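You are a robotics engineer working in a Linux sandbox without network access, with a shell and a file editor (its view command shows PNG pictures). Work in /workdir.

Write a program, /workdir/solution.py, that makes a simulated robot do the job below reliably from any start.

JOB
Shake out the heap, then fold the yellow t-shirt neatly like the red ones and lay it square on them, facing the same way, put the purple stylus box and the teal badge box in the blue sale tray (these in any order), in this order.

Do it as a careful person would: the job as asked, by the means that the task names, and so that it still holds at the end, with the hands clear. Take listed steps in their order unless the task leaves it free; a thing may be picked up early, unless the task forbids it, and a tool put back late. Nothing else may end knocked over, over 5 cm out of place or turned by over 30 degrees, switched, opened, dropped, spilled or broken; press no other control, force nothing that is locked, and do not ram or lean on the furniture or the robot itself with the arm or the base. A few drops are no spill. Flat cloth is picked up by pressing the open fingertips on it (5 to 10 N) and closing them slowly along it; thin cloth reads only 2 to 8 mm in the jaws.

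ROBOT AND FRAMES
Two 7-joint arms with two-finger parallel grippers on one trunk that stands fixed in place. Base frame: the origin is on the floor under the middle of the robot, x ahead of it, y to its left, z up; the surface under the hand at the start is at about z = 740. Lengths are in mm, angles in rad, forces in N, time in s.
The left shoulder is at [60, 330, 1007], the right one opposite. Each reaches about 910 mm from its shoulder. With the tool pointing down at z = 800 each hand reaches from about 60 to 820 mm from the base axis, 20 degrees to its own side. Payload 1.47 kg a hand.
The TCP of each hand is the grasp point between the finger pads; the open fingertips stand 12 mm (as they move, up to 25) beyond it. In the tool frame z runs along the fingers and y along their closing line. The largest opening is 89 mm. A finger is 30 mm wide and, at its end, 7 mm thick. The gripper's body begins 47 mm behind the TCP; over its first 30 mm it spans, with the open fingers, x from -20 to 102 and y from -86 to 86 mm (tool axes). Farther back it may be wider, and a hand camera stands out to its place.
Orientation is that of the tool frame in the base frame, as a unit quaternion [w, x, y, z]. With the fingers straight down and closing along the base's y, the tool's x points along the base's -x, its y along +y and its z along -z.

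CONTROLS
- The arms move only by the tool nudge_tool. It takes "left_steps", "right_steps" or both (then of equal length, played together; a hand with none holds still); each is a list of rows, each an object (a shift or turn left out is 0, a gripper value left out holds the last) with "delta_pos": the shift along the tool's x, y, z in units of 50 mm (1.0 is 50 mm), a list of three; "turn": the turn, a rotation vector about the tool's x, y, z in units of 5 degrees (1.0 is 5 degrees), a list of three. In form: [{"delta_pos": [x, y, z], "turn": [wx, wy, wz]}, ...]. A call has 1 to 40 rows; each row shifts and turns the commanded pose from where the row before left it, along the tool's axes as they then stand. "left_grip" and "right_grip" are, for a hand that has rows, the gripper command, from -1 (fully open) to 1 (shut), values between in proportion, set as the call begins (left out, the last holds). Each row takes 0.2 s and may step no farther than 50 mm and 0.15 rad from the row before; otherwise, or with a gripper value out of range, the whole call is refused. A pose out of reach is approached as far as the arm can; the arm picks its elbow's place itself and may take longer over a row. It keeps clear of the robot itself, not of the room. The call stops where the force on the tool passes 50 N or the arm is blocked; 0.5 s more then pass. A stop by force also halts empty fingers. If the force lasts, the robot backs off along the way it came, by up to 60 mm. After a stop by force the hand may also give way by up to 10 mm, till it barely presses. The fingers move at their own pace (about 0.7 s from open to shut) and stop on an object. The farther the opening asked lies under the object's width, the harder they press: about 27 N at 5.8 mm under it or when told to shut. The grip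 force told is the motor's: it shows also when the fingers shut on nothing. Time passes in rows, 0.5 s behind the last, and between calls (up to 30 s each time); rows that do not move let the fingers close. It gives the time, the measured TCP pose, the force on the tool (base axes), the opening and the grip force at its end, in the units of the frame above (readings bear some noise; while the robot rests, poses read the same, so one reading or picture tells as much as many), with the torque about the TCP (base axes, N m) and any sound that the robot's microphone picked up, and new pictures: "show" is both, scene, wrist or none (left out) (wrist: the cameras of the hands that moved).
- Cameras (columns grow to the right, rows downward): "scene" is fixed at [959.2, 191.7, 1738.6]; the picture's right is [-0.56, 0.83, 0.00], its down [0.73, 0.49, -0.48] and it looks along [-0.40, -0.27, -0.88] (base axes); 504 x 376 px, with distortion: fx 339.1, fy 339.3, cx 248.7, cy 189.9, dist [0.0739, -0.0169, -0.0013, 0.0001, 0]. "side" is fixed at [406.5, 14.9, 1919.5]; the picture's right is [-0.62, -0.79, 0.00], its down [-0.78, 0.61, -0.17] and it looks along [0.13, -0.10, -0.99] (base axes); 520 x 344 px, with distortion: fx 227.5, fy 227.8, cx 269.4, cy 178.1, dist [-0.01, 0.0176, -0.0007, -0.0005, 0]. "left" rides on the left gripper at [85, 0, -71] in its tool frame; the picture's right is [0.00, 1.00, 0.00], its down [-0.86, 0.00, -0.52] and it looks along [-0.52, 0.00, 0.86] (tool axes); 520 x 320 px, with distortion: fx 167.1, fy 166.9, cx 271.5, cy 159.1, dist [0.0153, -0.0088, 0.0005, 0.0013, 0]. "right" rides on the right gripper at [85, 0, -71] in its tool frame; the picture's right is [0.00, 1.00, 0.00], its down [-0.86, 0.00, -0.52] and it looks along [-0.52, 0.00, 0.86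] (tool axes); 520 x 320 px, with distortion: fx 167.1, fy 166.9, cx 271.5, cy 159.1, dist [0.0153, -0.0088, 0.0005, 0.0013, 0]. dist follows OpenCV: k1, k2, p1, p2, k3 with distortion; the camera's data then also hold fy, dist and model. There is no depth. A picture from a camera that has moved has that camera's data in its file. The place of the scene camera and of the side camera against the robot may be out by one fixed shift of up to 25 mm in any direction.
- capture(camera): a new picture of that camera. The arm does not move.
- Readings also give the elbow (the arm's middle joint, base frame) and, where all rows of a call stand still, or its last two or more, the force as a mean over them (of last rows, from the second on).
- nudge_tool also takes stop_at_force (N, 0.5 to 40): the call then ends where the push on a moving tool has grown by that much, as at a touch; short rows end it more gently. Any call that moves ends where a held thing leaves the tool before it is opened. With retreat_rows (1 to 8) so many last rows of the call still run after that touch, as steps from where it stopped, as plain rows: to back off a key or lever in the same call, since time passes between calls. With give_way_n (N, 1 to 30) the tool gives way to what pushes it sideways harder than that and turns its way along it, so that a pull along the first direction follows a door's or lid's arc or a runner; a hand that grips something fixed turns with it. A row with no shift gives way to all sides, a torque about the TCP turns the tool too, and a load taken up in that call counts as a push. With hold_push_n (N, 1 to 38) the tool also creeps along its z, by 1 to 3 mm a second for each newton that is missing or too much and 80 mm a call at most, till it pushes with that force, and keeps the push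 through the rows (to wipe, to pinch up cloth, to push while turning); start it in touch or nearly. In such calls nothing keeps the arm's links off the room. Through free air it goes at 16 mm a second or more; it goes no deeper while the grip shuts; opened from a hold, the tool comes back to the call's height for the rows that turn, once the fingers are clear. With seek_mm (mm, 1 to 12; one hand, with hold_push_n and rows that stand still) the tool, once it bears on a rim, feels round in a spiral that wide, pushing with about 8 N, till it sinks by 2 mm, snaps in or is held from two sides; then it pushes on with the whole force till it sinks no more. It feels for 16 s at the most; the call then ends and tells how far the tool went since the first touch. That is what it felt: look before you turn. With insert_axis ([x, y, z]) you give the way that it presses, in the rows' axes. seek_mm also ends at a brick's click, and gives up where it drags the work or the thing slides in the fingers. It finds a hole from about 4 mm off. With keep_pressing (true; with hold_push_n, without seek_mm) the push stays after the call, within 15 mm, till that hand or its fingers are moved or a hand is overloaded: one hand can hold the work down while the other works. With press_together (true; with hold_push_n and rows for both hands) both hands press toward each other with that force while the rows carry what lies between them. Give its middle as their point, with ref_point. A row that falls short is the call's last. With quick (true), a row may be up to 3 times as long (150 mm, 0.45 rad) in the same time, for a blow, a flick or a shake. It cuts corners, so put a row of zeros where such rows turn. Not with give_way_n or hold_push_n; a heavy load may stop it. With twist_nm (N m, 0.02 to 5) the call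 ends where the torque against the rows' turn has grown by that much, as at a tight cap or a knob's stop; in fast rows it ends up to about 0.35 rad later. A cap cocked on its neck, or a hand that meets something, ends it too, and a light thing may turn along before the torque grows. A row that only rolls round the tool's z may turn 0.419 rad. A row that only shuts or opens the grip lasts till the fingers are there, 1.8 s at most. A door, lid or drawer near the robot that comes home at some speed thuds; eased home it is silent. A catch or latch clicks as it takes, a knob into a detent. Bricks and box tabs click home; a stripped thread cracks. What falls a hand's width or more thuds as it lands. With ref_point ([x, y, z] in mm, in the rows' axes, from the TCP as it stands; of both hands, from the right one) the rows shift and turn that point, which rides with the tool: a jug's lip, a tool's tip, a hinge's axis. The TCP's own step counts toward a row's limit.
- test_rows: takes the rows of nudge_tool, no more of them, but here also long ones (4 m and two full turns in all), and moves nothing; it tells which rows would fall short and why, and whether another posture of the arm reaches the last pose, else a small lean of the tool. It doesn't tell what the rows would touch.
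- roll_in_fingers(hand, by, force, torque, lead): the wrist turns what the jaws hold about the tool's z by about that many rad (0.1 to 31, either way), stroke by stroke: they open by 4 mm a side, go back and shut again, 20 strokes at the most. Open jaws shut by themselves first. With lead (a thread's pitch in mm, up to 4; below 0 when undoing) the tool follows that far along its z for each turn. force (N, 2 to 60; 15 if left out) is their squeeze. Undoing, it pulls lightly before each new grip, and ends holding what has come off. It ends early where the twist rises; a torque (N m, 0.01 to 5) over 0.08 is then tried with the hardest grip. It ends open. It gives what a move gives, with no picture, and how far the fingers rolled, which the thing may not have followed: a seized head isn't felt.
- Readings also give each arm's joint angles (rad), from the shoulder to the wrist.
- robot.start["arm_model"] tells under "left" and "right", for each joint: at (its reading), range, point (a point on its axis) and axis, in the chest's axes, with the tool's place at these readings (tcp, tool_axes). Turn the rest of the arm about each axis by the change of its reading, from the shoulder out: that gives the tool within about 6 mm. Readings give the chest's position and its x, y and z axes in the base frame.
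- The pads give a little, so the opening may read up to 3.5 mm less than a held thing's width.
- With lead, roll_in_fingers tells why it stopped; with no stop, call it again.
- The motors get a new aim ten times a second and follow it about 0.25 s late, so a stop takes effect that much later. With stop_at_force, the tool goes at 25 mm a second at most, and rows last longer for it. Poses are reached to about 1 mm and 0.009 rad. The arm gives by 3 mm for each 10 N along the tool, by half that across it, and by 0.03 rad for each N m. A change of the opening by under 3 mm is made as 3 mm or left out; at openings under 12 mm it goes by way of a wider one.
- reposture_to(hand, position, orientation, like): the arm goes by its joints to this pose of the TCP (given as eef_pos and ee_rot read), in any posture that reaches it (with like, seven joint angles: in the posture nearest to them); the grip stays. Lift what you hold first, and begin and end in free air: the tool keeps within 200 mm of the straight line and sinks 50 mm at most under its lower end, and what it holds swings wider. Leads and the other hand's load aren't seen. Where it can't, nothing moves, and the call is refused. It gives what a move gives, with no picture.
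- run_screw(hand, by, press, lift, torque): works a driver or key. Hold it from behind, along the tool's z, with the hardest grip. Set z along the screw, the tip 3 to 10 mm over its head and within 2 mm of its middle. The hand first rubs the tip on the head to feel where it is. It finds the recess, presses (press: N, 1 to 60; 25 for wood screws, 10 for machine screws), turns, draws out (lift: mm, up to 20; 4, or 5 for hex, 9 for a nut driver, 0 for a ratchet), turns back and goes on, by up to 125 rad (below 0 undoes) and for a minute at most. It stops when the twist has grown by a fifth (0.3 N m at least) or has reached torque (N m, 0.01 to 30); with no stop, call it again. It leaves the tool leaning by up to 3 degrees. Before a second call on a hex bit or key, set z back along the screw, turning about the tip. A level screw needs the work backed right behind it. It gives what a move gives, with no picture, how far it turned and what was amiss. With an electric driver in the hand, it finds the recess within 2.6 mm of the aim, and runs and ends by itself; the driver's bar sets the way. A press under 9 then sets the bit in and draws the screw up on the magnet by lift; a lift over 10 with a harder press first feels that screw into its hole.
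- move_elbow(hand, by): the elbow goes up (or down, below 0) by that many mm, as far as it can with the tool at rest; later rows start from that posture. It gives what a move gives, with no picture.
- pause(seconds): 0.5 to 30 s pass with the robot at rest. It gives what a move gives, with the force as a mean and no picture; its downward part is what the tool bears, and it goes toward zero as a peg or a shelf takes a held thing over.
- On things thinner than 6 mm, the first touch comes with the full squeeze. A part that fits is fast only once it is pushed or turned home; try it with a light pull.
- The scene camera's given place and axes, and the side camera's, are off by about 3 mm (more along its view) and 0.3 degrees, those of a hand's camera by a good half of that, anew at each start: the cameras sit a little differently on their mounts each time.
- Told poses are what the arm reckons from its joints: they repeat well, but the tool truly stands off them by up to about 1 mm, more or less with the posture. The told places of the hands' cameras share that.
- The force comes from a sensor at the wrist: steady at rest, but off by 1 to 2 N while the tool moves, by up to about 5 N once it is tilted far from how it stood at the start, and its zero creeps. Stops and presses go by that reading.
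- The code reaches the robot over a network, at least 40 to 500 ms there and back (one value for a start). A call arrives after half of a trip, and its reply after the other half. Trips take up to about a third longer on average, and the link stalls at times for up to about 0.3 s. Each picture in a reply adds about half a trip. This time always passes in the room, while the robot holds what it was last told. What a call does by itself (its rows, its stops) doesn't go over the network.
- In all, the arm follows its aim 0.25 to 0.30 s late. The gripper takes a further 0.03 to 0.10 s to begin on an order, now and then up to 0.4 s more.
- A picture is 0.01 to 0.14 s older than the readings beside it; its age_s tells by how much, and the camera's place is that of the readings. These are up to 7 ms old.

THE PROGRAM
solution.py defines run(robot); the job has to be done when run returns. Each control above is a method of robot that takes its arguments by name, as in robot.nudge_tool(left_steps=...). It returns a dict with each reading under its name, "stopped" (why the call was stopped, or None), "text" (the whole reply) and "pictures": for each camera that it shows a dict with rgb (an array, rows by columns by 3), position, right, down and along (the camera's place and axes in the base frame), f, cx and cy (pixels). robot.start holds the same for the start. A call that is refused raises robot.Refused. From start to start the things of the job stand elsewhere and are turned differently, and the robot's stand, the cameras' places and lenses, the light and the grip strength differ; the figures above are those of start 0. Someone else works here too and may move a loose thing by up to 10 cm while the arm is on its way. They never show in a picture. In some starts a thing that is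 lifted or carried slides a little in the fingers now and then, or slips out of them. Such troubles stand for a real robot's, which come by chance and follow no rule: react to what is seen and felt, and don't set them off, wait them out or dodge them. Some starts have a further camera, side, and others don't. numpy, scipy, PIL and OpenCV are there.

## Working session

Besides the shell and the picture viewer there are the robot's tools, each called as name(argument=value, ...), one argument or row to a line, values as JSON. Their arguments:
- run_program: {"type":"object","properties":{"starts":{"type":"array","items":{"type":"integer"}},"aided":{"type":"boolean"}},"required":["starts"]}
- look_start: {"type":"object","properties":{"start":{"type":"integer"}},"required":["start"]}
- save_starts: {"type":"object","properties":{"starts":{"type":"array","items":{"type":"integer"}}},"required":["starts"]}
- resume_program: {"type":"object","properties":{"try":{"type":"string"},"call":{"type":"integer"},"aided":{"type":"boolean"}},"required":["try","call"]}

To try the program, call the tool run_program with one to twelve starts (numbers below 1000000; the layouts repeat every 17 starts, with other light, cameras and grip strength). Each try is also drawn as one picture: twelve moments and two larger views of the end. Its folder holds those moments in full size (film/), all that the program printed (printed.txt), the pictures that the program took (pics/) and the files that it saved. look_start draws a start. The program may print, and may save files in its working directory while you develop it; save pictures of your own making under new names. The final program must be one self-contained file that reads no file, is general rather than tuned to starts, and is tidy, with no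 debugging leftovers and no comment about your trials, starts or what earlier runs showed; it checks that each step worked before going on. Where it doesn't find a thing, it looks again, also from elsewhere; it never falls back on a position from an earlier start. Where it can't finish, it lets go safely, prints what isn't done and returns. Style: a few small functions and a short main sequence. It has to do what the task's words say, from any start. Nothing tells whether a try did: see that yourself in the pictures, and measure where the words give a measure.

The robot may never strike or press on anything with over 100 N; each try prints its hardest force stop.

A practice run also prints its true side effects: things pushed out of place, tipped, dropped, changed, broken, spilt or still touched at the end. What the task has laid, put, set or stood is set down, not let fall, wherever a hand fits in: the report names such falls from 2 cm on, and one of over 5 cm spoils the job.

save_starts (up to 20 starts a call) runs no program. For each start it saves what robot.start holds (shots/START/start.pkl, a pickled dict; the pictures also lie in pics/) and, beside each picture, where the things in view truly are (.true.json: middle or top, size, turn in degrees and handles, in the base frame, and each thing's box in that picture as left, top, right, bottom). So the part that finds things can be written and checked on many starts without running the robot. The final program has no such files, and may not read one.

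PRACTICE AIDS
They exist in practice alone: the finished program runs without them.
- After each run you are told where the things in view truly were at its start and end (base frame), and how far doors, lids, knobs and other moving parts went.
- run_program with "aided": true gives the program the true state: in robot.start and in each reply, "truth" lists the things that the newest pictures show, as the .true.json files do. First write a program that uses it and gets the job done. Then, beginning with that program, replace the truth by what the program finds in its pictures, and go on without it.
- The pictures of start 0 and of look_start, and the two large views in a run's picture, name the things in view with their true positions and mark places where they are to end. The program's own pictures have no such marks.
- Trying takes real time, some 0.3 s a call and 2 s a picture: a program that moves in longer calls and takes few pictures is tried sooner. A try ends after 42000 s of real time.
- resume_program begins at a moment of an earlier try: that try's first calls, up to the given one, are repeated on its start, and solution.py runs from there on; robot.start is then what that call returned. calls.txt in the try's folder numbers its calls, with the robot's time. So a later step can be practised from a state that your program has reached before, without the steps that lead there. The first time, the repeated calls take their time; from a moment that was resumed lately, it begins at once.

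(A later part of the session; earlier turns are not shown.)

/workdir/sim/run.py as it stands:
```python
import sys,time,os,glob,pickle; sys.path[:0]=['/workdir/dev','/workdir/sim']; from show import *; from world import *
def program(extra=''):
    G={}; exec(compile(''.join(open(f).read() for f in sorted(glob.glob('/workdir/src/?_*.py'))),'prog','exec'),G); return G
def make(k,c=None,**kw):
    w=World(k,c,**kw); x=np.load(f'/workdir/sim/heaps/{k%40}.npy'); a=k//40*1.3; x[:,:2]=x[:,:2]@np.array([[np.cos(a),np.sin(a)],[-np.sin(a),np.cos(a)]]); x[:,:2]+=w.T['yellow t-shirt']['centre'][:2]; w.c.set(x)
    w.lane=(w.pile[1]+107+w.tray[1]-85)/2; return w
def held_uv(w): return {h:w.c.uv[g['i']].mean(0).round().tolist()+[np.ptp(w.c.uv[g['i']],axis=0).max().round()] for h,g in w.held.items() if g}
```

```bash
cd /workdir; cat src/d_grip.py src/d_open.py
```

```text
# ---------------------------------------------------------------- handling cloth

def heading_for(hand, point, heading, turn=0.0):
    """The heading, or its opposite, that leaves the wrist most room for a turn to come."""
    best = outward(hand, point) - turn / 2
    return best + wrap(heading - best, 180)


def tilted(point, height, heading, tilt):
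    """The pose whose fingertips, tilted about the jaws' line, meet a point with their lower corners."""
    return pose(point + 8 * np.clip(tilt / 15, -1, 1) * toward(heading), height + 13 * abs(np.sin(np.radians(tilt))), heading, tilt)


def pinch_pose(hand, point, heading, height=0.0):
    """Both fingertips level on the cloth; a far point is reached by tilting, and by swinging the jaws if need be."""
    off = wrap(heading - outward(hand, point), 180)
    for limit in (90, 60, 45, 30, 15, 0):
        swung = heading - off + np.clip(off, -limit, limit)
        way = np.sign(np.cos(np.radians(swung - outward(hand, point))))
        for tilt in range(0, 41 if limit == 0 else 21, 2):
            at = tilted(point, height, swung, way * tilt)
            if overreach(hand, at[:3], np.r_[toward(swung) * np.sin(np.radians(at[4])), -np.cos(np.radians(tilt))]) < 0:
                return at
    raise Trouble("the cloth lies out of reach")


def tip_grip(hand, sight, point, turn=0.0):
    """The pose whose jaws straddle a tip of the outline."""
    inward = sight.inward(point)
    return pinch_pose(hand, point + 20 * inward, heading_for(hand, point, bearing(inward), turn), 1)


def pinch(arms, grips, opening=44, above=120):
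    """Presses the parted fingertips on the cloth and shuts them."""
    arms.move({hand: [raised(at, above), raised(at, 50), raised(at, 8), at] for hand, at in grips.items()}, [550, 400, 220, 60], opening)
    arms.move({hand: [at, raised(at, 12)] for hand, at in grips.items()}, 100, 0)
    check_cloth(arms, grips)


def check_cloth(arms, hands):
    if any(arms.width(hand) < 0.8 for hand in hands):
        raise Trouble("the cloth is not in the fingers")


def carry(arms, stations, speed):
    """Takes the hands through stations, each a pose for every hand, and checks that they still hold the cloth."""
    arms.move({hand: [station[hand] for station in stations] for hand in stations[0]}, speed)
    check_cloth(arms, stations[0])


def release(arms, hands, opening=44):
    arms.move({hand: [arms.pose[hand], arms.pose[hand], arms.shifted(hand, dz=90)] for hand in hands}, [100, 100, 350], opening)


def fold_over(arms, grips, ways, height, opening=44):
    """Carries pinched cloth along ways, in an arc, and lets go of it with a sweep onward, so that it lies flat."""
    pinch(arms, grips, opening)
    carry(arms, [{hand: grips[hand] + [*(share * way), height + 0.36 * np.hypot(*way) * abs(np.sin(np.pi * share)) ** 0.8, 0, 0] for hand, way in ways.items()}
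                 for share in np.linspace(0.2, 1, 5)], 220)
    arms.move({hand: [arms.shifted(hand, *(step * unit(way)), rise) for step, rise in ((18, 0), (40, 4), (45, 90))] for hand, way in ways.items()},
              [45, 100, 350], 36)


class Line:
    """Two hands that hold the cloth at two points; the line runs from the right one to the left one."""

    def __init__(self, grips):
        self.grips = grips
        left, right = grips["left"][:2], grips["right"][:2]
        self.middle, self.span, self.angle = (left + right) / 2, distance(left, right), 90 + wrap(bearing(left - right) - 90)

    def at(self, x, y, height, angle=90.0):
        return {hand: pose([x, y] + SIDE[hand] * self.span / 2 * toward(angle), height, grip[3] + angle - self.angle) for hand, grip in self.grips.items()}

    def rising(self, x, y, height, angle=90.0):
        """Stations from where it was taken up to a place in the air."""
        start, end = np.r_[self.middle, 130, self.angle], np.array([x, y, height, angle])
        return [self.at(*(start + share * (end - start))) for share in np.linspace(0, 1, 4)]

    def shaking(self, start, end, y, height):
        return [self.at(x, y, height - 130 * (k % 2)) for k, x in enumerate(np.linspace(start, end, 5))]


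def look_at_shirt(arms, room, height=4):
    return Sight(photograph(arms, {hand: pose([room.near + 210, room.line + 130 * SIDE[hand]], 385, 0, 18) for hand in HANDS}),
                 [room.near + 300, room.lane], 950, height)


# ---------------------------------------------------------------- shaking out

class Room:
    """The free lane of the table between the pile and the tray: its near end, its middle and the line to fold on."""

    def __init__(self, pile, tray):
        self.pile = pile
        self.near = pile.middle[0] - pile.length / 2 - 32
        self.lane = (pile.middle[1] + tray.middle[1]) / 2 + 10
        self.line = np.clip(0, pile.middle[1] + 395, tray.middle[1] - 295)


def hang_and_trail(arms, room, hand, grip):
    """Lifts the shirt by one point, shakes it and trails it over the lane."""
    start, end = [room.near + 450, room.lane - 150 * SIDE[hand]], np.array([room.near + 130, room.lane + 150 * SIDE[hand]])
    pinch(arms, {hand: grip}, above=170)
    heading = outward(hand, end) + np.clip(grip[3] - outward(hand, grip), -100, 100)
    top = pose([room.near + 330, room.lane - 60 * SIDE[hand]], 620, heading)
    carry(arms, [{hand: at} for at in (raised(grip, 300), raised(grip, 450), top, raised(top, -130), top, raised(top, -130), top,
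                                       pose(start, 540, heading), pose(end, 20, heading))], [400, 600, 600, 700, 700, 700, 700, 400, 400])
    release(arms, [hand])
    return [end]


def spread(arms, room, grips):
    """Lifts the shirt by two points, pulls it taut, shakes it and lays it toward the robot. Gives the points' new places."""
    pinch(arms, grips)
    line, x, y = Line(grips), room.near + 330, room.lane
    carry(arms, line.rising(x, y, 520), 550)
    line.span = 640
    arms.attempt(line.at(x, y, 520), 25, stop_at_force=2.5)
    line.span = distance(arms.tip("left"), arms.tip("right")) - 22
    stations = line.shaking(x, x + 170, y, 540) + [line.at(x + 175, y, 490), line.at(x - 120, y, 170)]
    line.span = min(line.span - 10, 480)
    carry(arms, stations + [line.at(x - 260, y, 8)], [700] * 5 + [130, 330, 300])
    release(arms, HANDS)
    return [arms.pose[hand][:2] for hand in HANDS]


def next_pair(sight, ends):
    """Grips on the tip that hung lowest and on the held point farthest from it."""
    if len(ends) == 2:
        low = sight.outline[(np.abs((sight.outline - ends[0]) @ across(unit(ends[1] - ends[0])))).argmax()]
    else:
        low = sight.farthest(ends[0] if ends else sight.middle)
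    right, left = sorted((low, sight.farthest(low)), key=lambda point: point[1])
    turn = wrap(90 - bearing(left - right))
    return {"left": tip_grip("left", sight, left, turn), "right": tip_grip("right", sight, right, turn)}


def hem_grips(hem, way, turn):
    """Grips just inside the hem's corners; way is the side of the cut that the left hand takes."""
    grips = {}
    for hand in HANDS:
        side = way * SIDE[hand]
        point = hem.at(hem.extreme([side, -1], HEM * side, 35) + [-19 * side, 6])
        grips[hand] = pinch_pose(hand, point, heading_for(hand, point, hem.angle + 90, turn), 0)
    return grips


def lay_from_hem(arms, room, grips):
    """Shakes the shirt by its hem and lays it away from the robot."""
    pinch(arms, grips)
    line, x, y = Line(grips), room.near, room.line
    stations = line.rising(x + 200, y, 520)
    line.span = 318
    stations += line.shaking(x + 170, x - 10, y, 590) + [line.at(x - 15, y, 505), line.at(x + 42, y, 420), line.at(x + 430, y, 40)]
    line.span = 313
    carry(arms, stations + [line.at(x + 462, y, 10), line.at(x + 462, y, 3)], [550] * 4 + [700] * 5 + [110, 200, 280, 150, 50])
    release(arms, HANDS)


def turn_hem(arms, room, grips, angle):
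    """Lays the hem down fore and aft, so that the hands can take its corners the other way round."""
    pinch(arms, grips)
    line, x, way = Line(grips), 510, np.sign(90 - angle)
    line.span = min(line.span, 314)
    y = np.clip(50 * way, room.lane - 120, room.lane + 120)
    carry(arms, line.rising(x, y - 170 * way, 500, angle) + [line.at(x, y - 190 * way, 200, angle), line.at(x, y - 25 * way, 35, angle), line.at(x, y, 3, angle)],
          [500] * 4 + [350, 280, 100])
    release(arms, HANDS)


def heap_grip(arms, room, middle):
    """The right hand's grip on the tip of a heap that stands out most and is in reach."""
    above = middle - [60, 0]
    sight = Sight(photograph(arms, {"right": overhead(above, 420)}), middle, 700, 15)
    tips = sight.outline[(distance(sight.outline, SHOULDER["right"][:2]) < 740) & (room.pile.beyond(sight.outline) > 60)]
    if not len(tips):
        raise Trouble("the cloth lies out of reach")
    return tip_grip("right", sight, tips[distance(tips, sight.middle).argmax()])


def ready_to_fold(shirt, room):
    placed = abs(wrap(shirt.angle - 180)) < 10 and distance(shirt.at(NECK * [0, 1]), [room.near, room.line]) < 50
    return placed and lies_flat(shirt) and not shirt.shows_print()


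def shake_out(arms, room):
    """Works the shirt open till it lies flat on its face with the collar toward the robot."""
    ends, turned = [], False
    for _ in range(9):
        sight = look_at_shirt(arms, room)
        hem = find_hem(sight)
        _say("look", round(sight.area), hem and _sh(fit_shirt(hem)))
        if hem and ready_to_fold(fit_shirt(hem), room):
            return fit_shirt(hem)
        try:
            if hem:
                way = 1 if hem.shows_print() and not turned else -1
                turn = wrap(-90 * way + 90 - hem.angle)
                turned = abs(turn) > 115
                if turned:
                    angle = 0 if turn > 0 else 180
                    turn_hem(arms, room, hem_grips(hem, -way, wrap(turn + 180) + angle - 90), angle)
                else:
                    lay_from_hem(arms, room, hem_grips(hem, way, turn))
                ends = []
            elif abs(sight.middle[1] - room.lane) > 250:
                ends = hang_and_trail(arms, room, "right", heap_grip(arms, room, sight.middle))
            else:
                ends = spread(arms, room, next_pair(sight, ends))
        except Trouble as trouble:
            _say("TROUBLE", trouble)
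            arms.attempt({hand: [arms.pose[hand]] * 2 for hand in HANDS}, 100, JAWS)
            ends = []
    raise Trouble("the shirt could not be spread out flat")
```

```bash
cd /workdir; cat src/e_fold.py src/f_boxes.py; cat dev/logger.py dev/x4.py
```

```text
# ---------------------------------------------------------------- folding and stacking

def side_of(hand):
    """The side of the cut that lies toward a hand when the collar is toward the robot."""
    return -SIDE[hand]


def cuff(shirt, side):
    return shirt.extreme([side, 0], [230 * side, 330], 110)


def draw_out_sleeves(arms, shirt):
    """Pinches both cuffs and draws them apart till the sleeves lie straight."""
    grips, ends = {}, {}
    for hand in HANDS:
        side = side_of(hand)
        outline = shirt.local(shirt.sight.outline) * [side, 1]
        tip = cuff(shirt, side) * [side, 1]
        u, v = outline[(outline[:, 0] > tip[0] - 12) & (distance(outline, tip) < 110)].mean(0)
        heading = wrap(shirt.angle - 180) + 90 * SIDE[hand]
        grips[hand] = pose(shirt.at([side * (u - 4), v]), 0.5, heading)
        ends[hand] = pose(shirt.at([side * max(u - 4, 243), np.clip(v, 300, 345)]), 10, heading)
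    pinch(arms, grips, 40)
    carry(arms, [{hand: raised(at, 8) for hand, at in ends.items()}, {hand: raised(at, -6) for hand, at in ends.items()}], [110, 70])
    release(arms, HANDS, 40)


def fold_side(arms, shirt, far, crease):
    """Folds one side onto the back along a line of the cut: one hand takes the hem's corner, the other the sleeve."""
    near, side, ahead = HANDS[far == "left"], side_of(far), wrap(shirt.angle - 180)
    corner = shirt.extreme([side, -1], HEM * side, 45) * [side, 1] + [-6, 22]
    u, v = cuff(shirt, side) * [side, 1]
    sleeve = np.array([min(u - 16, 222), np.clip(v, 330, 362)])
    slant = ahead + 45 * SIDE[far]
    grips = {far: pinch_pose(far, shirt.at(corner * [side, 1]), ahead), near: tilted(shirt.at(sleeve * [side, 1]), 0.5, slant, 20)}
    inward = -side * shirt.axes[0]
    fold_over(arms, grips, {far: (2 * (corner[0] - crease) - 17) * inward, near: (2 * (sleeve[0] - crease) - 20) * inward}, 9)


def fold_in_half(arms, strip, length):
    """Folds the hem end over onto the collar end."""
    inset = strip.width / 2 - 28
    grips = {hand: pinch_pose(hand, strip.at(strip.length / 2 - 6, inset * SIDE[hand]), strip.angle + 90 * SIDE[hand], 1) for hand in HANDS}
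    fold_over(arms, grips, {hand: -(2 * (strip.length - length) - 36) * toward(strip.angle) for hand in HANDS}, 17, 50)


def stack(arms, pack, pile):
    """Lifts the folded shirt by its far edge and rolls it down onto the pile, toward the robot, which turns it face up."""
    inset, hang = pack.width / 2 - 28, pack.length

    def station(block, ahead, height):
        return {hand: tilted(block.at(ahead, inset * SIDE[hand]), height, block.angle - 90, 20 * (hand == "left")) for hand in HANDS}

    pinch(arms, station(pack, hang / 2 - 10, 3), 60)
    top = PILE_HEIGHT + hang + 30
    carry(arms, [station(pack, hang / 2 - 60, 125), station(pack, hang / 2 - 150, hang + 10), station(pack, hang / 2 - 150, top)]
          + [station(pile, hang / 2 + 5, top)] * 3, [220, 250, 250, 300, 300, 300])
    carry(arms, [station(pile, hang / 2 + 5 - hang * back, PILE_HEIGHT + hang * up) for back, up in ((0.02, 0.97), (0.40, 0.68), (0.73, 0.33))]
          + [station(pile, 12 - hang / 2, PILE_HEIGHT + 14)], [120, 170, 170, 130])
    release(arms, HANDS, 56)


# ---------------------------------------------------------------- boxes

def locate_box(arms, name, guesses=()):
    return search(arms, "left", [*guesses, *half_of_table("left")], 400, lambda picture: find_box(picture, name), name)


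def box_grip(name, middle, angle, tray):
    """The heading and span of a grip across the box, or along it where a finger would come too near the tray."""
    _, length, width, _ = BOXES[name]
    fingers = [middle + side * (width / 2 + 25) * toward(angle + 90) + end * 15 * toward(angle) for side in (-1, 1) for end in (-1, 1)]
    heading, span = (angle, width) if tray.beyond(fingers).min() > 8 else (angle + 90, length)
    return heading_for("left", middle, heading), span


def touch_down(arms, hand, at, force=4):
    """Lowers a hand from above a pose till it meets something. Gives the fingertips' height there."""
    arms.attempt({hand: at}, 25, stop_at_force=force)
    return arms.tip(hand)[2] - TABLE


def pick_box(arms, name, middle, angle, tray):
    """Takes a box from above. Gives the jaws' span on it."""
    heading, span = box_grip(name, middle, angle, tray)
    found = find_box(photograph(arms, {"left": pose(middle, 110, heading)})[0], name)
    if found is None or distance(found[0], middle) > 40:
        raise Trouble(f"the {name} is no longer where it was")
    middle, angle = found
    heading, span = box_grip(name, middle, angle, tray)
    arms.move({"left": [pose(middle, 70, heading), pose(middle, 48, heading)]}, [400, 150], min(span + 28, JAWS))
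    if touch_down(arms, "left", pose(middle, 13, heading)) > 17:
        raise Trouble(f"a finger met something beside the {name}")
    arms.move({"left": [arms.pose["left"]] * 3 + [pose(middle, 50, heading), pose(middle, 110, heading)]}, [100, 100, 100, 120, 250], span - 5)
    check_box(arms, name, span)
    return span


def check_box(arms, name, span):
    if abs(arms.width("left") - span) > 4.4 or arms.reply["left_grasp_force"] < 5:
        raise Trouble(f"the {name} is not in the hand")


def place_box(arms, name, span, tray, side):
    """Sets the box down in one half of the tray, with its long side along the tray's axis."""
    slot = tray.at(0, 33 * side)
    heading = heading_for("left", slot, tray.angle + (90 if span == BOXES[name][1] else 0))
    arms.move({"left": [pose(slot, 110, heading), pose(slot, 60, heading)]}, [300, 150])
    check_box(arms, name, span)
    if touch_down(arms, "left", pose(slot, 12, heading), 3) > 36:
        raise Trouble(f"the {name} met something above the tray's floor")
    arms.move({"left": [arms.pose["left"]] * 2 + [pose(slot, 60, heading), pose(slot, 120, heading)]}, [100, 100, 120, 400], span + 10)


def sell_box(arms, name, side):
    tray = find_tray(arms)
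    middle, angle = locate_box(arms, name)
    if tray.beyond(middle) > -25:
        span = pick_box(arms, name, middle, angle, tray)
        place_box(arms, name, span, tray, side)
        tray = find_tray(arms, [tray.middle - [60, 0]])
        if tray.beyond(locate_box(arms, name, [tray.middle - [60, 0]])[0]) > -25:
            raise Trouble(f"the {name} is not in the tray")


import time as _time
class _Logged:
    def __init__(s, robot):
        s._r = robot; s.start = robot.start; s.Refused = robot.Refused; s.n = 0; s.truth = {}; s.note(robot.start)
    def note(s, r):
        for t in r.get("truth", []) or []:
            if isinstance(t, dict) and not ("red" in t.get("name", "") and t["centre"][2] < 760): s.truth[t["name"]] = t
    def __getattr__(s, name):
        f = getattr(s._r, name)
        def call(**k):
            import inspect
            t0 = _time.time(); r = f(**k); s.n += 1; s.note(r)
            who = "<".join([q.function for q in inspect.stack(0)[1:9] if q.function not in ("play", "move", "attempt", "run", "<module>") and q.function[0] not in "<_"][:3])
            if "left_eef_pos" in r:
                rows = len(k.get("left_steps") or k.get("right_steps") or [])
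                line = f"{s.n} {_time.strftime('%H:%M')} {who} rows={rows} t={r['time_s']} real={_time.time()-t0:.0f} " + " ".join(
                    f"{h[0].upper()}{np.round(r[h+'_eef_pos']).astype(int).tolist()} F{np.round(r[h+'_wrist_force']).astype(int).tolist()} w{r[h+'_width']}".replace(", ", ",") for h in HANDS if name != "nudge_tool" or h + "_steps" in k) + (f" STOP {r['stopped'][:110]}" if r["stopped"] else "")
                for word in ("thud", "short", "sound", "hear"):
                    if word in r.get("text", ""): i = r["text"].index(word); line += " | " + r["text"][max(0, i - 60):i + 80].replace("\n", " ")
                _say(line)
            for t in r.get("truth", []) or []:
                if isinstance(t, dict) and "yellow" in t.get("name", ""): _say("      " + str({a: b for a, b in t.items() if a not in ("name", "box")}).replace(".0", "").replace(", ", ","))
            return r
        return call
def _say(*a):
    open("log.txt", "a").write(" ".join(map(str, a)) + "\n")
def _blk(b): return f"block {np.round(b.middle)} {b.angle:.1f} {b.length:.0f}x{b.width:.0f}"
def _sh(s): return f"shirt {np.round(s.at([0, 0]))} {s.angle:.1f} score {s.matches(EDGE, NORMALS).mean():.2f} flat {lies_flat(s)} print {s.shows_print()} cuffs {np.round(cuff(s, -1))} {np.round(cuff(s, 1))}"


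def see(arms, room):
    s = look_at_shirt(arms, room); h = find_hem(s); _say("hem found", bool(h))
    return fit_shirt(h or Frame(s, np.array([room.near + 467, room.line]), 180))

def run(robot):
    robot = _Logged(robot); arms = Arms(robot); pile = find_pile(arms); room = Room(pile, find_tray(arms)); _say(_blk(pile), room.near, room.lane, room.line)
    hem = find_hem(look_at_shirt(arms, room)); _say(_sh(hem))
    lay_from_hem(arms, room, hem_grips(hem, -1, wrap(180 - hem.angle)))
    shirt = see(arms, room); _say(_sh(shirt))
    for _ in range(2):
        if min(abs(cuff(shirt, k)[0]) for k in (-1, 1)) > 238: break
        try: draw_out_sleeves(arms, shirt)
        except Trouble as e: _say("TROUBLE", e); release(arms, HANDS)
        shirt = see(arms, room); _say(_sh(shirt))
    fold_side(arms, shirt, "right", 104)
    shirt.sight = look_at_shirt(arms, room); L = shirt.local(shirt.sight.outline); edge = np.median(L[(L[:, 0] > 0) & (abs(L[:, 1] - 220) < 170), 0]); _say("edge", edge)
    fold_side(arms, shirt, "left", 208 - edge)
    strip = Block(look_at_shirt(arms, room, 8).outline); _say(_blk(strip))
    fold_in_half(arms, strip, 236)
    pack = Block(look_at_shirt(arms, room, 12).outline); _say(_blk(pack))
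    stack(arms, pack, pile)
    P = photograph(arms, {"left": pose([450, 200], 285, 0), "right": overhead(pile.middle - [40, 0], 400)})
    _say(_blk(Block(Sight(P[1:], pile.middle, 500, 52).outline)), "pile", _blk(pile))
    photograph(arms, {"right": pose(pile.middle + [60, 170], 130, 90, 0)})
```

```bash
cd /workdir; sed -i 's/\.replace(".0", "")/.replace(".0,", ",").replace(".0]", "]")/' dev/logger.py; cat dev/lg.sh; cut -c1-260 runs/009_start1/log.txt | tail -50; ls runs/009_start1/pics
```

```text
#!/bin/bash
# compact log: drop repeated truth lines, shorten the rest
python3 - "$@" <<'P'
import sys,re
for d in sys.argv[1:]:
    print('==',d); last=None
    for l in open(d+'/log.txt'):
        l=l.rstrip()
        if l.startswith('      {'):
            t=eval(l); k=(str(t.get('own_corners')).replace(' ',''),str(t.get('neck')).replace(' ',''),t.get('lies_open'),t.get('top_z'))
            if k!=last and not __import__('os').environ.get('Q'): print('       ',*k)
            last=k
        else: print(l.replace('<_run_code','').replace('<_run_module_as_main','').replace('_run_code','')[:int(__import__('os').environ.get('W',200))])
P
hem found True
shirt [737.  26.] 180.4 score 0.59 flat True print False cuffs [-254.  335.] [250. 336.]
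16 14:35 pinch<fold_over<fold_side rows=8 t=120.9 real=25 L[404,-199,772] F[1,-1,2] w44.5 R[714,-122,767] F[-1,0,5] w44.2
      {'centre': [494,24,744],'corners': [[728,206,743],[366,255,747],[375,-222,744],[743,-130,743]],'top_z': 762,'own_corners': [[728,206,743],[735,-122,742],[398,-225,741],[394,270,741]],'lies_open': 0.92,'neck': [285,27,742]}
17 14:39 pinch<fold_over<fold_side rows=2 t=127.3 real=238 L[405,-199,782] F[1,0,0] w4.5 R[713,-123,776] F[0,0,0] w3.8
      {'centre': [495,14,745],'corners': [[734,190,743],[370,248,748],[341,-176,743],[738,-128,770]],'top_z': 774,'own_corners': [[734,190,743],[729,-123,759],[411,-218,747],[397,264,741]],'lies_open': 0.9,'neck': [285,23,742]}
18 14:40 carry<fold_over<fold_side rows=9 t=129.8 real=71 L[403,17,779] F[2,-1,1] w3.8 R[712,-55,776] F[-1,0,4] w3.8
      {'centre': [494,50,746],'corners': [[377,257,746],[285,-52,744],[744,-71,747],[734,190,743]],'top_z': 774,'own_corners': [[734,190,743],[728,-54,760],[407,-4,749],[398,264,741]],'lies_open': 0.69,'neck': [280,29,742]}
19 14:41 fold_over<fold_side rows=6 t=132.4 real=48 L[402,63,868] F[1,0,0] w35.8 R[710,-11,862] F[0,0,-1] w35.8
      {'centre': [494,52,746],'corners': [[377,257,746],[285,-50,744],[744,-65,744],[734,191,743]],'top_z': 777,'own_corners': [[734,191,743],[729,-36,762],[396,2,749],[398,264,741]],'lies_open': 0.69,'neck': [280,29,742]}
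20 14:41 photograph<look_at_shirt rows=5 t=135.0 real=9 L[460,161,1149] F[1,0,-1] w88.3 R[459,-100,1149] F[1,0,0] w89.0
      {'centre': [494,52,746],'corners': [[377,257,746],[285,-50,744],[744,-65,744],[734,191,743]],'top_z': 777,'own_corners': [[734,191,743],[729,-36,762],[396,2,749],[398,264,741]],'lies_open': 0.69,'neck': [280,29,742]}
edge 93.22566229334483
21 14:41 pinch<fold_over<fold_side rows=7 t=137.8 real=14 L[708,180,766] F[0,0,3] w44.2 R[406,245,770] F[2,0,1] w44.2
      {'centre': [494,52,746],'corners': [[378,257,741],[285,-50,744],[744,-65,744],[738,192,742]],'top_z': 777,'own_corners': [[738,192,742],[729,-36,762],[396,2,749],[399,264,741]],'lies_open': 0.69,'neck': [280,29,742]}
22 14:44 pinch<fold_over<fold_side rows=2 t=144.5 real=140 L[708,182,778] F[0,0,0] w2.6 R[406,244,780] F[2,0,-1] w5.1
      {'centre': [497,60,746],'corners': [[341,215,741],[290,-50,744],[750,-61,745],[739,194,754]],'top_z': 777,'own_corners': [[739,194,754],[736,-27,761],[401,5,749],[411,251,752]],'lies_open': 0.69,'neck': [285,31,742]}
23 14:45 carry<fold_over<fold_side rows=7 t=146.6 real=53 L[710,118,775] F[0,0,0] w2.6 R[406,51,779] F[2,0,1] w5.8
      {'centre': [497,33,747],'corners': [[740,153,752],[288,116,744],[288,-52,744],[750,-61,745]],'top_z': 775,'own_corners': [[741,129,752],[737,-27,761],[392,-9,752],[411,57,750]],'lies_open': 0.52,'neck': [284,28,742]}
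24 14:45 fold_over<fold_side rows=6 t=148.5 real=47 L[708,73,865] F[0,0,0] w36.5 R[407,5,868] F[2,0,0] w35.5
      {'centre': [504,1,748],'corners': [[725,165,747],[283,45,744],[313,-120,744],[766,-51,744]],'top_z': 780,'own_corners': [[732,127,755],[748,-19,761],[408,-60,749],[408,22,758]],'lies_open': 0.52,'neck': [295,-42,742]}
25 14:46 photograph<look_at_shirt rows=5 t=151.0 real=14 L[459,161,1150] F[1,0,-1] w89.0 R[460,-100,1149] F[1,1,0] w89.0
      {'centre': [504,1,748],'corners': [[725,165,747],[283,45,744],[313,-120,744],[766,-51,744]],'top_z': 780,'own_corners': [[732,127,755],[748,-19,761],[408,-60,749],[408,22,758]],'lies_open': 0.52,'neck': [295,-42,742]}
block [523.   4.] 12.3 459x195
26 14:46 pinch<fold_over<fold_in_half rows=11 t=154.3 real=21 L[729,119,768] F[0,0,1] w49.9 R[756,-19,769] F[2,0,1] w49.9
      {'centre': [504,0,747],'corners': [[725,164,746],[283,45,744],[313,-120,744],[766,-52,742]],'top_z': 780,'own_corners': [[732,127,756],[748,-13,758],[408,-60,749],[408,22,758]],'lies_open': 0.52,'neck': [295,-42,742]}
27 14:47 pinch<fold_over<fold_in_half rows=2 t=156.9 real=77 L[728,119,780] F[0,-1,0] w2.9 R[756,-19,779] F[2,2,-1] w4.8
      {'centre': [515,4,748],'corners': [[737,156,768],[291,50,745],[323,-115,744],[751,-52,758]],'top_z': 779,'own_corners': [[727,123,777],[748,-24,772],[417,-53,749],[414,32,752]],'lies_open': 0.52,'neck': [304,-36,742]}
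28 14:49 carry<fold_over<fold_in_half rows=14 t=160.4 real=97 L[328,31,785] F[0,-1,0] w2.9 R[356,-104,786] F[2,1,-1] w4.8
      {'centre': [404,-31,754],'corners': [[499,70,757],[290,60,745],[296,-118,747],[504,-119,757]],'top_z': 796,'own_corners': [[328,34,782],[348,-110,779],[392,-65,749],[404,18,753]],'lies_open': 0.26,'neck': [287,-27,742]}
29 14:50 fold_over<fold_in_half rows=6 t=162.3 real=42 L[285,21,875] F[0,0,0] w35.8 R[311,-114,876] F[2,0,-1] w35.5
      {'centre': [397,-31,754],'corners': [[497,70,776],[281,57,745],[280,-146,765],[503,-114,757]],'top_z': 794,'own_corners': [[279,32,749],[284,-123,754],[388,-65,749],[396,19,752]],'lies_open': 0.27,'neck': [281,-32,742]}
30 14:50 photograph<look_at_shirt rows=10 t=165.1 real=17 L[460,162,1150] F[1,0,-1] w89.0 R[459,-100,1149] F[1,1,0] w89.0
      {'centre': [397,-31,754],'corners': [[497,70,776],[281,57,745],[280,-146,765],[503,-114,757]],'top_z': 794,'own_corners': [[279,32,749],[284,-123,753],[388,-65,749],[396,19,752]],'lies_open': 0.27,'neck': [281,-32,742]}
block [394. -34.] 5.5 219x203
31 14:50 pinch<stack rows=8 t=167.6 real=21 L[488,49,773] F[0,0,3] w60.2 R[501,-98,769] F[0,0,4] w60.2
      {'centre': [397,-30,752],'corners': [[490,76,744],[281,58,745],[283,-145,768],[503,-113,755]],'top_z': 789,'own_corners': [[280,33,749],[286,-123,755],[388,-64,749],[397,19,752]],'lies_open': 0.27,'neck': [282,-31,742]}
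32 14:51 pinch<stack rows=2 t=169.3 real=54 L[488,49,783] F[1,-1,0] w7.0 R[501,-98,780] F[0,0,1] w7.7
      {'centre': [417,-29,753],'corners': [[488,78,748],[303,61,745],[308,-146,768],[503,-119,757]],'top_z': 789,'own_corners': [[301,36,748],[310,-124,755],[410,-63,749],[417,20,752]],'lies_open': 0.24,'neck': [303,-30,742]}
33 14:53 carry<stack rows=17 t=173.3 real=108 L[510,-284,1058] F[1,-1,0] w7.0 R[511,-437,1055] F[0,0,0] w7.7
      {'centre': [506,-360,943],'corners': [[528,-274,1008],[451,-284,860],[454,-446,850],[522,-449,1009]],'top_z': 1066,'own_corners': [[476,-298,848],[481,-430,824],[509,-400,887],[505,-305,926]],'lies_open': 09,'neck': [519,-361,811]}
34 14:54 carry<stack rows=13 t=176.7 real=91 L[301,-292,826] F[1,-1,2] w7.7 R[299,-439,821] F[1,0,2] w8.0
      {'centre': [381,-361,797],'corners': [[492,-257,785],[295,-271,790],[296,-460,790],[499,-454,803]],'top_z': 831,'own_corners': [[438,-278,790],[474,-435,797],[442,-402,792],[421,-299,809]],'lies_open': 0.25,'neck': [502,-367,784]}
35 14:55 release<stack rows=4 t=178.5 real=53 L[300,-292,915] F[0,-1,0] w55.7 R[299,-439,911] F[0,0,0] w56.3
      {'centre': [382,-361,797],'corners': [[494,-258,783],[275,-274,807],[287,-460,796],[500,-455,802]],'top_z': 825,'own_corners': [[441,-278,789],[475,-435,796],[442,-402,792],[424,-299,809]],'lies_open': 0.26,'neck': [503,-368,783]}
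36 14:55 photograph rows=7 t=180.8 real=12 L[451,201,1051] F[0,0,0] w89.0 R[320,-364,1035] F[3,1,-1] w89.0
      {'centre': [382,-361,797],'corners': [[494,-258,783],[275,-274,807],[287,-460,796],[500,-455,802]],'top_z': 825,'own_corners': [[441,-278,789],[475,-435,796],[442,-402,792],[424,-299,809]],'lies_open': 0.26,'neck': [503,-368,783]}
block [ 387. -361.] 1.8 228x206 pile block [ 396. -364.] 0.8 217x196
37 14:56 photograph rows=7 t=183.1 real=7 R[456,-194,895] F[0,0,1] w89.0
      {'centre': [382,-361,797],'corners': [[494,-258,783],[275,-274,807],[287,-460,796],[500,-455,802]],'top_z': 825,'own_corners': [[441,-278,789],[475,-435,796],[442,-402,792],[424,-299,809]],'lies_open': 0.26,'neck': [503,-368,783]}
040_left.json
040_left.png
040_right.json
040_right.png
040_scene.json
040_scene.png
043_right.json
043_right.png
045_left.json
045_left.png
046_left.json
046_left.png
046_right.json
046_right.png
053_left.json
053_left.png
053_right.json
053_right.png
060_left.json
060_left.png
060_right.json
060_right.png
067_left.json
067_left.png
067_right.json
067_right.png
074_left.json
074_left.png
074_right.json
074_right.png
080_left.json
080_left.png
080_right.json
080_right.png
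088_left.json
088_left.png
088_right.json
088_right.png
089_right.json
089_right.png
```

```bash
cd /workdir; cat sim/t7.py; cat sim/world.py | head -220; wc -l sim/*; cat /tmp/pol/p1/1.txt | head -40
```

```text
from run import *
import traceback
G={}; exec(''.join(open(f).read() for f in sorted(glob.glob(sys.argv[3]+'/?_*.py')))+open('/workdir/dev/logger.py').read(),G); tag=os.path.basename(sys.argv[3])
c=Cloth(kb=0.004,drag=0.002,ndamp=0.5,seam=0.5); os.makedirs(f'/tmp/pol/{tag}',exist_ok=True)
for k in range(int(sys.argv[1]),int(sys.argv[2])):
    w=make(k,c,verbose=False); ims=[]; log=[]; looks=[]; G['_say']=lambda *a:log.append(' '.join(map(str,a))); t=time.time()
    F={n:G.setdefault('o_'+n,G[n]) for n in('look_at_shirt','release','spread','lay_from_hem','turn_hem','hang_and_trail')}; note=['']
    def look(*a,**kw):
        s=F['look_at_shirt'](*a,**kw); ims.append(lab(c.view(c=(560,w.lane),res=2.6),f'{k} {w.lies_open()} '+note[0])); looks.append((dict(w.reply(None,H)['pictures']),c.x.copy(),{h:w.p[h] for h in H},note[0])); return s
    def rel(*a,**kw): note[0]+=str([v[:2] for v in held_uv(w).values()]).replace('.0','').replace(' ',''); F['release'](*a,**kw)
    def wrapf(n):
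        def f(*a,**kw): note[0]=n[:3]; log.append('>> '+n); r=F[n](*a,**kw); log.append('   '+note[0]+' '+str(r)); return r
        return f
    G.update(look_at_shirt=look,release=rel,**{n:wrapf(n) for n in list(F)[2:]})
    try:
        arms=G['Arms'](w); room=G['Room'](G['find_pile'](arms),G['find_tray'](arms)); G['shake_out'](arms,room); res='ok'
    except G['Trouble'] as e: res=str(e)
    except Exception: res=traceback.format_exc()
    open(f'/tmp/pol/{tag}/{k}.txt','w').write('\n'.join(log+w.warn)+'\n'); pickle.dump((ims,looks),open(f'/tmp/pol/{tag}/{k}.pk','wb'))
    print(k,res,len(ims),round(w.awake),round(time.time()-t),' '.join(l[3:6] for l in log if l[:2]=='>>'),flush=True)
"""The robot's API on my own cloth model (idealised pinch, no rigid things but pile, board and tray as obstacles)."""
import sys, json, pickle, numpy as np, cv2
sys.path[:0]=['/workdir/dev','/workdir/sim']; import kin, geo
from cloth import Cloth
from scipy.spatial.transform import Rotation as Rot
H=('left','right')
def truth(start):
    d=pickle.load(open(f'/workdir/shots/{start%17}/start.pkl','rb')); T={}
    for c in d['pictures']:
        for t in json.load(open(f'/workdir/shots/{start%17}/pics/000_{c}.true.json'))['things']:
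            if 'red' in t['name'] and t['centre'][2]<760 and t['name'] in T: continue
            T[t['name']]=t
    return d,T
def tip(w): return 25-13*(w/89)**2.6
def seg(a,b,c,d):
    t=np.linspace(0,1,9)[:,None]; return np.linalg.norm((a+t*(b-a))[:,None]-(c+t*(d-c)),axis=2).min()
class World:
    class Refused(Exception): pass
    def __init__(s,start,cloth=None,verbose=True):
        d,s.T=truth(start); s.rng=np.random.RandomState(start); s.c=cloth or Cloth(); s.verbose=verbose; s.warn=[]; s.film=[]
        s.p={h:np.array(d[h+'_eef_pos']) for h in H}; s.R={h:Rot.from_quat(np.roll(d[h+'_ee_rot'],-1)) for h in H}; s.q={h:np.array(d[h+'_joint angles']) for h in H}
        s.w={h:89. for h in H}; s.wt=dict(s.w); s.held={h:None for h in H}; s.t=0; s.n=0; s.awake=0; s.calm=99; s.F={h:np.zeros(3) for h in H}; s.lat=s.rng.uniform(0.1,0.6)
        r=s.T['folded red t-shirt']['centre']; y=s.T['sale tray']['top']; s.pile=np.array(r[:2]); s.xe=y[0]-440; s.tray=y
        s.c.boxes([((r[0]-116,r[1]-102,700),(r[0]+116,r[1]+102,781),14,0.6),((y[0]-240,y[1]-85,700),(y[0]+80,y[1]+85,749),12,0.6),((y[0]-75,y[1]-80,700),(y[0]+75,y[1]+80,777),10,0.5)],s.xe)
        s.cam=d['pictures']['left']; s.start=dict(d); s.start['truth']=list(s.T.values()); s.onstep=None; s.rays=None
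    def say(s,*a):
        s.warn.append(' '.join(map(str,a)))
        if s.verbose: print('!! call',s.n,*a)
    def heap(s,seed):
        c=s.c; g=np.random.RandomState(seed); at=np.array(s.T['yellow t-shirt']['centre'][:2]); c.boxes_keep=c.j.nbox[0]; c.j.nbox[0]=1
        c.flat(at,g.uniform(0,360),g.choice([-1,1])); i=np.where(np.linalg.norm(c.uv-[g.uniform(-120,120),g.uniform(60,380)],axis=1)<20)[0]
        for to,T in(((0,0,520),1.6),((0,0,0),0.8),((0,0,-400),1.6)):
            x0=c.x[i]; n=int(T/c.DT)
            for k in range(1,n+1): c.step(i,x0+np.array(to)*(1-np.cos(np.pi*k/n))/2)
        for k in range(60): c.step()
        x=c.x; x[:,:2]+=at-x[:,:2].mean(0); c.set(x); c.j.nbox[0]=c.boxes_keep
    def grab(s,h):
        x=s.c.x; l=s.R[h].inv().apply(x-s.p[h]); w=s.w[h]; t=tip(w)
        d=np.hypot(np.maximum(abs(l[:,0])-15,0),np.maximum(abs(l[:,1])-w/2,0)); ok=(l[:,2]<t+14)&(l[:,2]>-35)
        o=s.held[H[1-H.index(h)]]
        if o is not None: ok[o['i']]=False
        i=np.where(ok&(d<5))[0]
        if len(i)<4: i=np.where(ok&(d<10))[0]
        if not len(i): s.w[h]=0.; return
        to=l[i].copy(); mid=np.clip(l[i,1].mean(),-w/2,w/2); half=np.abs(l[i,1]-mid).max()
        to[:,1]=(l[i,1]-mid)*0.45; to[:,2]-=0.85*(half-abs(l[i,1]-mid))+2
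        from scipy.sparse.csgraph import connected_components
        k=connected_components(np.linalg.norm(s.c.uv[i][:,None]-s.c.uv[i],axis=2)<30)[0]
        s.held[h]=dict(i=i,a=l[i],b=to,t=s.t); s.w[h]=min(3.3+0.35*max(len(i)-6,0)+1.5*(k-1),14)
    def tick(s):
        s.t+=0.02; I=[];X=[]
        for h in H:
            if s.wt[h]<1 and s.w[h]>14.5: s.grab(h)
            elif s.wt[h]>s.w[h]+3: s.held[h]=None; s.w[h]=s.wt[h]
            elif s.wt[h]>=1: s.w[h]=s.wt[h]
            g=s.held[h]
            if g:
                k=min((s.t-g['t'])/0.6,1); x=s.p[h]+s.R[h].apply(g['a']+(g['b']-g['a'])*k); x[:,2]=np.maximum(x[:,2],741.3); I.append(g['i']); X.append(x)
        if I: s.calm=0
        if s.calm<25:
            s.c.step(*((np.concatenate(I),np.vstack(X)) if I else ())); s.awake+=0.02
            s.calm=s.calm+1 if np.percentile(s.c.speed(),97)<12 else 0
            if s.onstep: s.onstep(s)
        for h in H: s.F[h]=0.7*s.F[h]+0.3*(s.c.j.F[s.held[h]['i'],:3].sum(0)/20*1.25 if s.held[h] else 0)
    def check(s,h,p,R):
        s.q[h],e=kin.ik(h,p,R.as_matrix(),s.q[h]*[1,1,.8,1,.9,1,1],25)
        if e>2:
            q=s.q[h]*[1,1,.3,1,.3,1,1]; q[3]=max(q[3],1.2); q,e2=kin.ik(h,p,R.as_matrix(),q,80)
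            if e2<e: s.q[h],e=q,e2
        return e
    def clearance(s):
        C={}
        for h in H:
            x,R,P,A=kin.fk(h,s.q[h]); C[h]=[(P[0]-[0,0,267],P[0],65),(P[0],P[3],60),(P[3],P[4],55),(P[4],P[6],50),(P[6],x-70*R[:,2],42),(x-62*R[:,2]-65*R[:,1],x-62*R[:,2]+65*R[:,1],22),(x-62*R[:,2],x-62*R[:,2]+80*R[:,0],22)]
        own=min(seg(*C[h][0][:2],*b[:2])-65-b[2] for h in H for b in C[h][3:])
        return min(own,min(seg(*a[:2],*b[:2])-a[2]-b[2] for a in C['left'] for b in C['right']))
    def nudge_tool(s,**k):
        s.n+=1; path={}; N=0; stopped=None
        for _ in range(int(s.lat/2/0.02)): s.tick()
        for h in H:
            rows=k.get(h+'_steps')
            if not rows: continue
            if len(rows)>40 or N not in(0,len(rows)): raise s.Refused('rows')
            N=len(rows); p,R=s.p[h],s.R[h]; P=[p]; Q=[R]
            for row in rows:
                d=50*np.array(row.get('delta_pos',[0,0,0.])); t=np.radians(5*np.array(row.get('turn',[0,0,0.]))); m=3 if k.get('quick') else 1
                if np.linalg.norm(d)>50*m+1e-6 or np.linalg.norm(t)>0.15*m+1e-6: raise s.Refused(f'row too long {d} {t}')
                p=p+R.apply(d); R=R*Rot.from_rotvec(t); P.append(p); Q.append(R)
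            path[h]=(np.array(P),Rot.concatenate(Q))
        dur=np.full(N,0.2); step=np.max([np.linalg.norm(np.diff(P,axis=0),axis=1) for P,_ in path.values()],0)
        if k.get('stop_at_force'): dur=np.maximum(dur,step/25)
        if any(h+'_grip' in k for h in path) and step[0]<0.05 and any(abs(44.5*(1-k[h+'_grip'])-s.w[h])>8 for h in path if h+'_grip' in k): dur[0]=1.0
        T=np.r_[0,np.cumsum(dur)]; a=b=0.; t=0; end=T[-1]; F0={h:s.F[h].copy() for h in H}; row=-1; worst={}; near=1e9; gripped=False
        from scipy.spatial.transform import Slerp
        sl={h:Slerp(T,Q) for h,(P,Q) in path.items()}; f={h:[P[0].copy(),P[0].copy()] for h,(P,Q) in path.items()}
        while t<end+0.5:
            t+=0.02; u=float(np.clip(t-0.11,0,end)); a+=(u-a)*0.22; b+=(a-b)*0.22
            if t>0.12 and not gripped:
                gripped=True
                for h in path:
                    if h+'_grip' in k: s.wt[h]=44.5*(1-k[h+'_grip'])
            for h,(P,Q) in path.items():
                aim=np.array([np.interp(u,T,P[:,i]) for i in range(3)]); f[h][0]+=(aim-f[h][0])*0.22; f[h][1]+=(f[h][0]-f[h][1])*0.22
                s.p[h]=f[h][1].copy(); s.R[h]=sl[h](min(b,T[-1]))
                if k.get('stop_at_force') and not stopped and np.linalg.norm(s.F[h]-F0[h])>k['stop_at_force']: stopped='the force on the tool changed by as much as was asked'; end=min(u,end)
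            r=np.searchsorted(T,b)
            if r!=row or t>=end+0.5:
                row=r
                for h in path:
                    e=s.check(h,s.p[h],s.R[h])
                    if e>max(worst.get(h,(0,))[0],3): worst[h]=(round(e),s.p[h].round(),s.q[h].round(1))
                near=min(near,s.clearance())
            s.tick()
        for h,(P,Q) in path.items(): s.p[h]=np.array([np.interp(end,T,P[:,i]) for i in range(3)]); s.R[h]=sl[h](end)
        for h,v in worst.items(): s.say(h,'short',*v)
        if near<5: s.say('arms close',round(near))
        for h in H:
            if np.linalg.norm(s.F[h])>12: s.say(h,'pulls',s.F[h].round())
        for _ in range(int(s.lat/2/0.02)): s.tick()
        return s.reply(stopped,list(path) if k.get('show') in('wrist','both') else [])
    def reposture_to(s,hand,position,orientation,like):
        s.n+=1; s.p[hand]=np.array(position,float); s.R[hand]=Rot.from_quat(np.roll(orientation,-1)); s.q[hand],e=kin.ik(hand,s.p[hand],s.R[hand].as_matrix(),like); s.t+=4; return s.reply()
    def pause(s,seconds):
        s.n+=1
        for _ in range(int(seconds/0.02)): s.tick()
        return s.reply()
    def capture(s,camera): s.n+=1; return s.reply(None,[camera])
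    def reply(s,stopped=None,cams=()):
        r=dict(stopped=stopped,text='',time_s=round(s.t,1),pictures={c:s.picture(c) for c in cams if c in H}); x=s.c.x; K=s.c.key
        for h in H: r.update({h+'_eef_pos':s.p[h].round(1).tolist(),h+'_ee_rot':np.roll(s.R[h].as_quat(),1).tolist(),h+'_wrist_force':s.F[h].round(1).tolist(),h+'_width':round(s.w[h],1),h+'_joint angles':s.q[h].tolist()})
        r['truth']=[dict(name='yellow t-shirt',own_corners=x[[K[k] for k in('H0','H1','S0','S1')]].round().tolist(),neck=x[K['N']].round().tolist(),lies_open=s.lies_open())]
        return r
    def lies_open(s):
        c=s.c; P=np.c_[(c.x[:,:2]-c.x[:,:2].min(0))/3,c.x[:,2]]; a=(c.raster(P[c.tri],300,300)[...,3]>=0).sum()*9
        e=c.uv[c.tri[c.face<0]]; p,q=e[:,1]-e[:,0],e[:,2]-e[:,0]; return round(a/np.abs(p[:,0]*q[:,1]-p[:,1]*q[:,0]).sum()*2,2)
    def picture(s,h):
        R=s.R[h]; p={k:s.cam[k] for k in('f','fy','cx','cy','dist')}
        p.update(position=s.p[h]+R.apply([85,0,-71]),right=R.apply([0,1,0]),down=R.apply([-0.856,0,-0.517]),along=R.apply([-0.517,0,0.856]))
        if s.rays is None:
            u,v=np.meshgrid(np.arange(520.),np.arange(320.)); s.rays=cv2.undistortPoints(np.stack([u,v],-1).reshape(-1,1,2),np.array([[p['f'],0,p['cx']],[0,p['fy'],p['cy']],[0,0,1]]),np.array(p['dist'])).reshape(320,520,2)
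        D=p['along']+s.rays[...,:1]*p['right']+s.rays[...,1:]*p['down']; o=p['position']; hit=lambda z:(o+D*((z-o[2])/np.minimum(D[...,2:],-1e-3)))
        P=hit(740); depth=(740-o[2])/np.minimum(D[...,2],-1e-3); im=np.empty((320,520,3)); im[:]=(165,152,142); im*=(1+0.08*np.sin(P[...,:1]/90+P[...,1:2]/140)); im[P[...,0]<s.xe]=(45,42,40)
        im[(abs(P[...,0]-s.tray[0]+80)<160)&(abs(P[...,1]-s.tray[1])<85)]=(205,155,95); Q=hit(770); im[(abs(Q[...,0]-s.tray[0])<75)&(abs(Q[...,1]-s.tray[1])<80)]=(55,78,135)
        for z in(745,760,781): Q=hit(z); m=(abs(Q[...,0]-s.pile[0])<116)&(abs(Q[...,1]-s.pile[1])<102); im[m]=(190,72,55); depth[m]=((z-o[2])/np.minimum(D[...,2],-1e-3))[m]
        x=s.c.x; uv=geo.proj(p,x); z=(x-o)@p['along']; bad=(uv[:,0]==-99)[s.c.tri].any(1); tri=np.c_[uv,z][s.c.tri]; tri[bad]=0
        buf=s.c.raster(tri,520,320); buf[buf[...,2]>depth+3]=(0,0,1e9,-1); m,col=s.c.colour(buf); im[m]=col
        zz=np.where(m,o[2]+D[...,2]*buf[...,2],740).astype(np.float32); im*=(1-np.clip((cv2.GaussianBlur(zz,(0,0),2)-zz)*0.1,0,0.45))[...,None]
        for g in(-1,1):
            w=s.w[h]/2; t=tip(s.w[h]); F=np.array([[a,g*b,c] for a in(-15,15) for b,c in((w,t),(w+7,t),(w,-20),(w+22,-20),(w+25,-45),(30,-47))])
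            cv2.fillConvexPoly(im,cv2.convexHull(geo.proj(p,s.p[h]+R.apply(F)).astype(np.int32)),(35,32,30))
        im[290:]=(190,180,170); im=cv2.GaussianBlur(im,(0,0),0.9)+s.rng.normal(0,2.5,im.shape)
        p['rgb']=np.clip(im,0,255).astype(np.uint8); return p
    225 sim/cloth.py
      0 sim/heaps
    141 sim/jit.py
      4 sim/mkheaps.py
      7 sim/run.py
     10 sim/t1.py
      8 sim/t2.py
     17 sim/t3.py
     48 sim/t4.py
     10 sim/t5.py
     16 sim/t6.py
     20 sim/t7.py
    152 sim/world.py
    658 total
look 22040 None
>> hang_and_trail
   han[[9,374]] [array([ 380.41560041, -117.5       ])]
look 51132 None
>> spread
   spr[[-42,72],[34,298]] [array([320.41560041, 181.87642105]), array([ 320.41560041, -116.87642105])]
look 53816 shirt [254.  56.] -14.4 score 0.19 flat False print False cuffs [-122.  165.] [140. 123.]
>> turn_hem
   tur[[-57,90],[-11,292]] None
look 57564 None
>> spread
   spr[[-73,34],[-28,364]] [array([320.41560041, 201.433154  ]), array([ 320.41560041, -136.433154  ])]
look 81728 None
>> spread
   spr[[-88,25],[78,29]] [array([320.41560041, 163.47009987]), array([320.41560041, -98.47009987])]
look 86652 None
>> spread
   spr[[-121,11],[4,438]] [array([320.41560041, 228.79864178]), array([ 320.41560041, -163.79864178])]
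look 63816 None
>> spread
   spr[[-148,19],[-250,347]] [array([320.41560041, 210.64430756]), array([ 320.41560041, -145.64430756])]
look 121472 None
>> spread
   spr[[-132,22],[248,349]] [array([320.41560041, 272.5       ]), array([ 320.41560041, -207.5       ])]
look 99384 None
>> spread
   spr[[-150,387],[251,345]] [array([320.41560041, 223.86791626]), array([ 320.41560041, -158.86791626])]wc: sim/heaps: Is a directory
```

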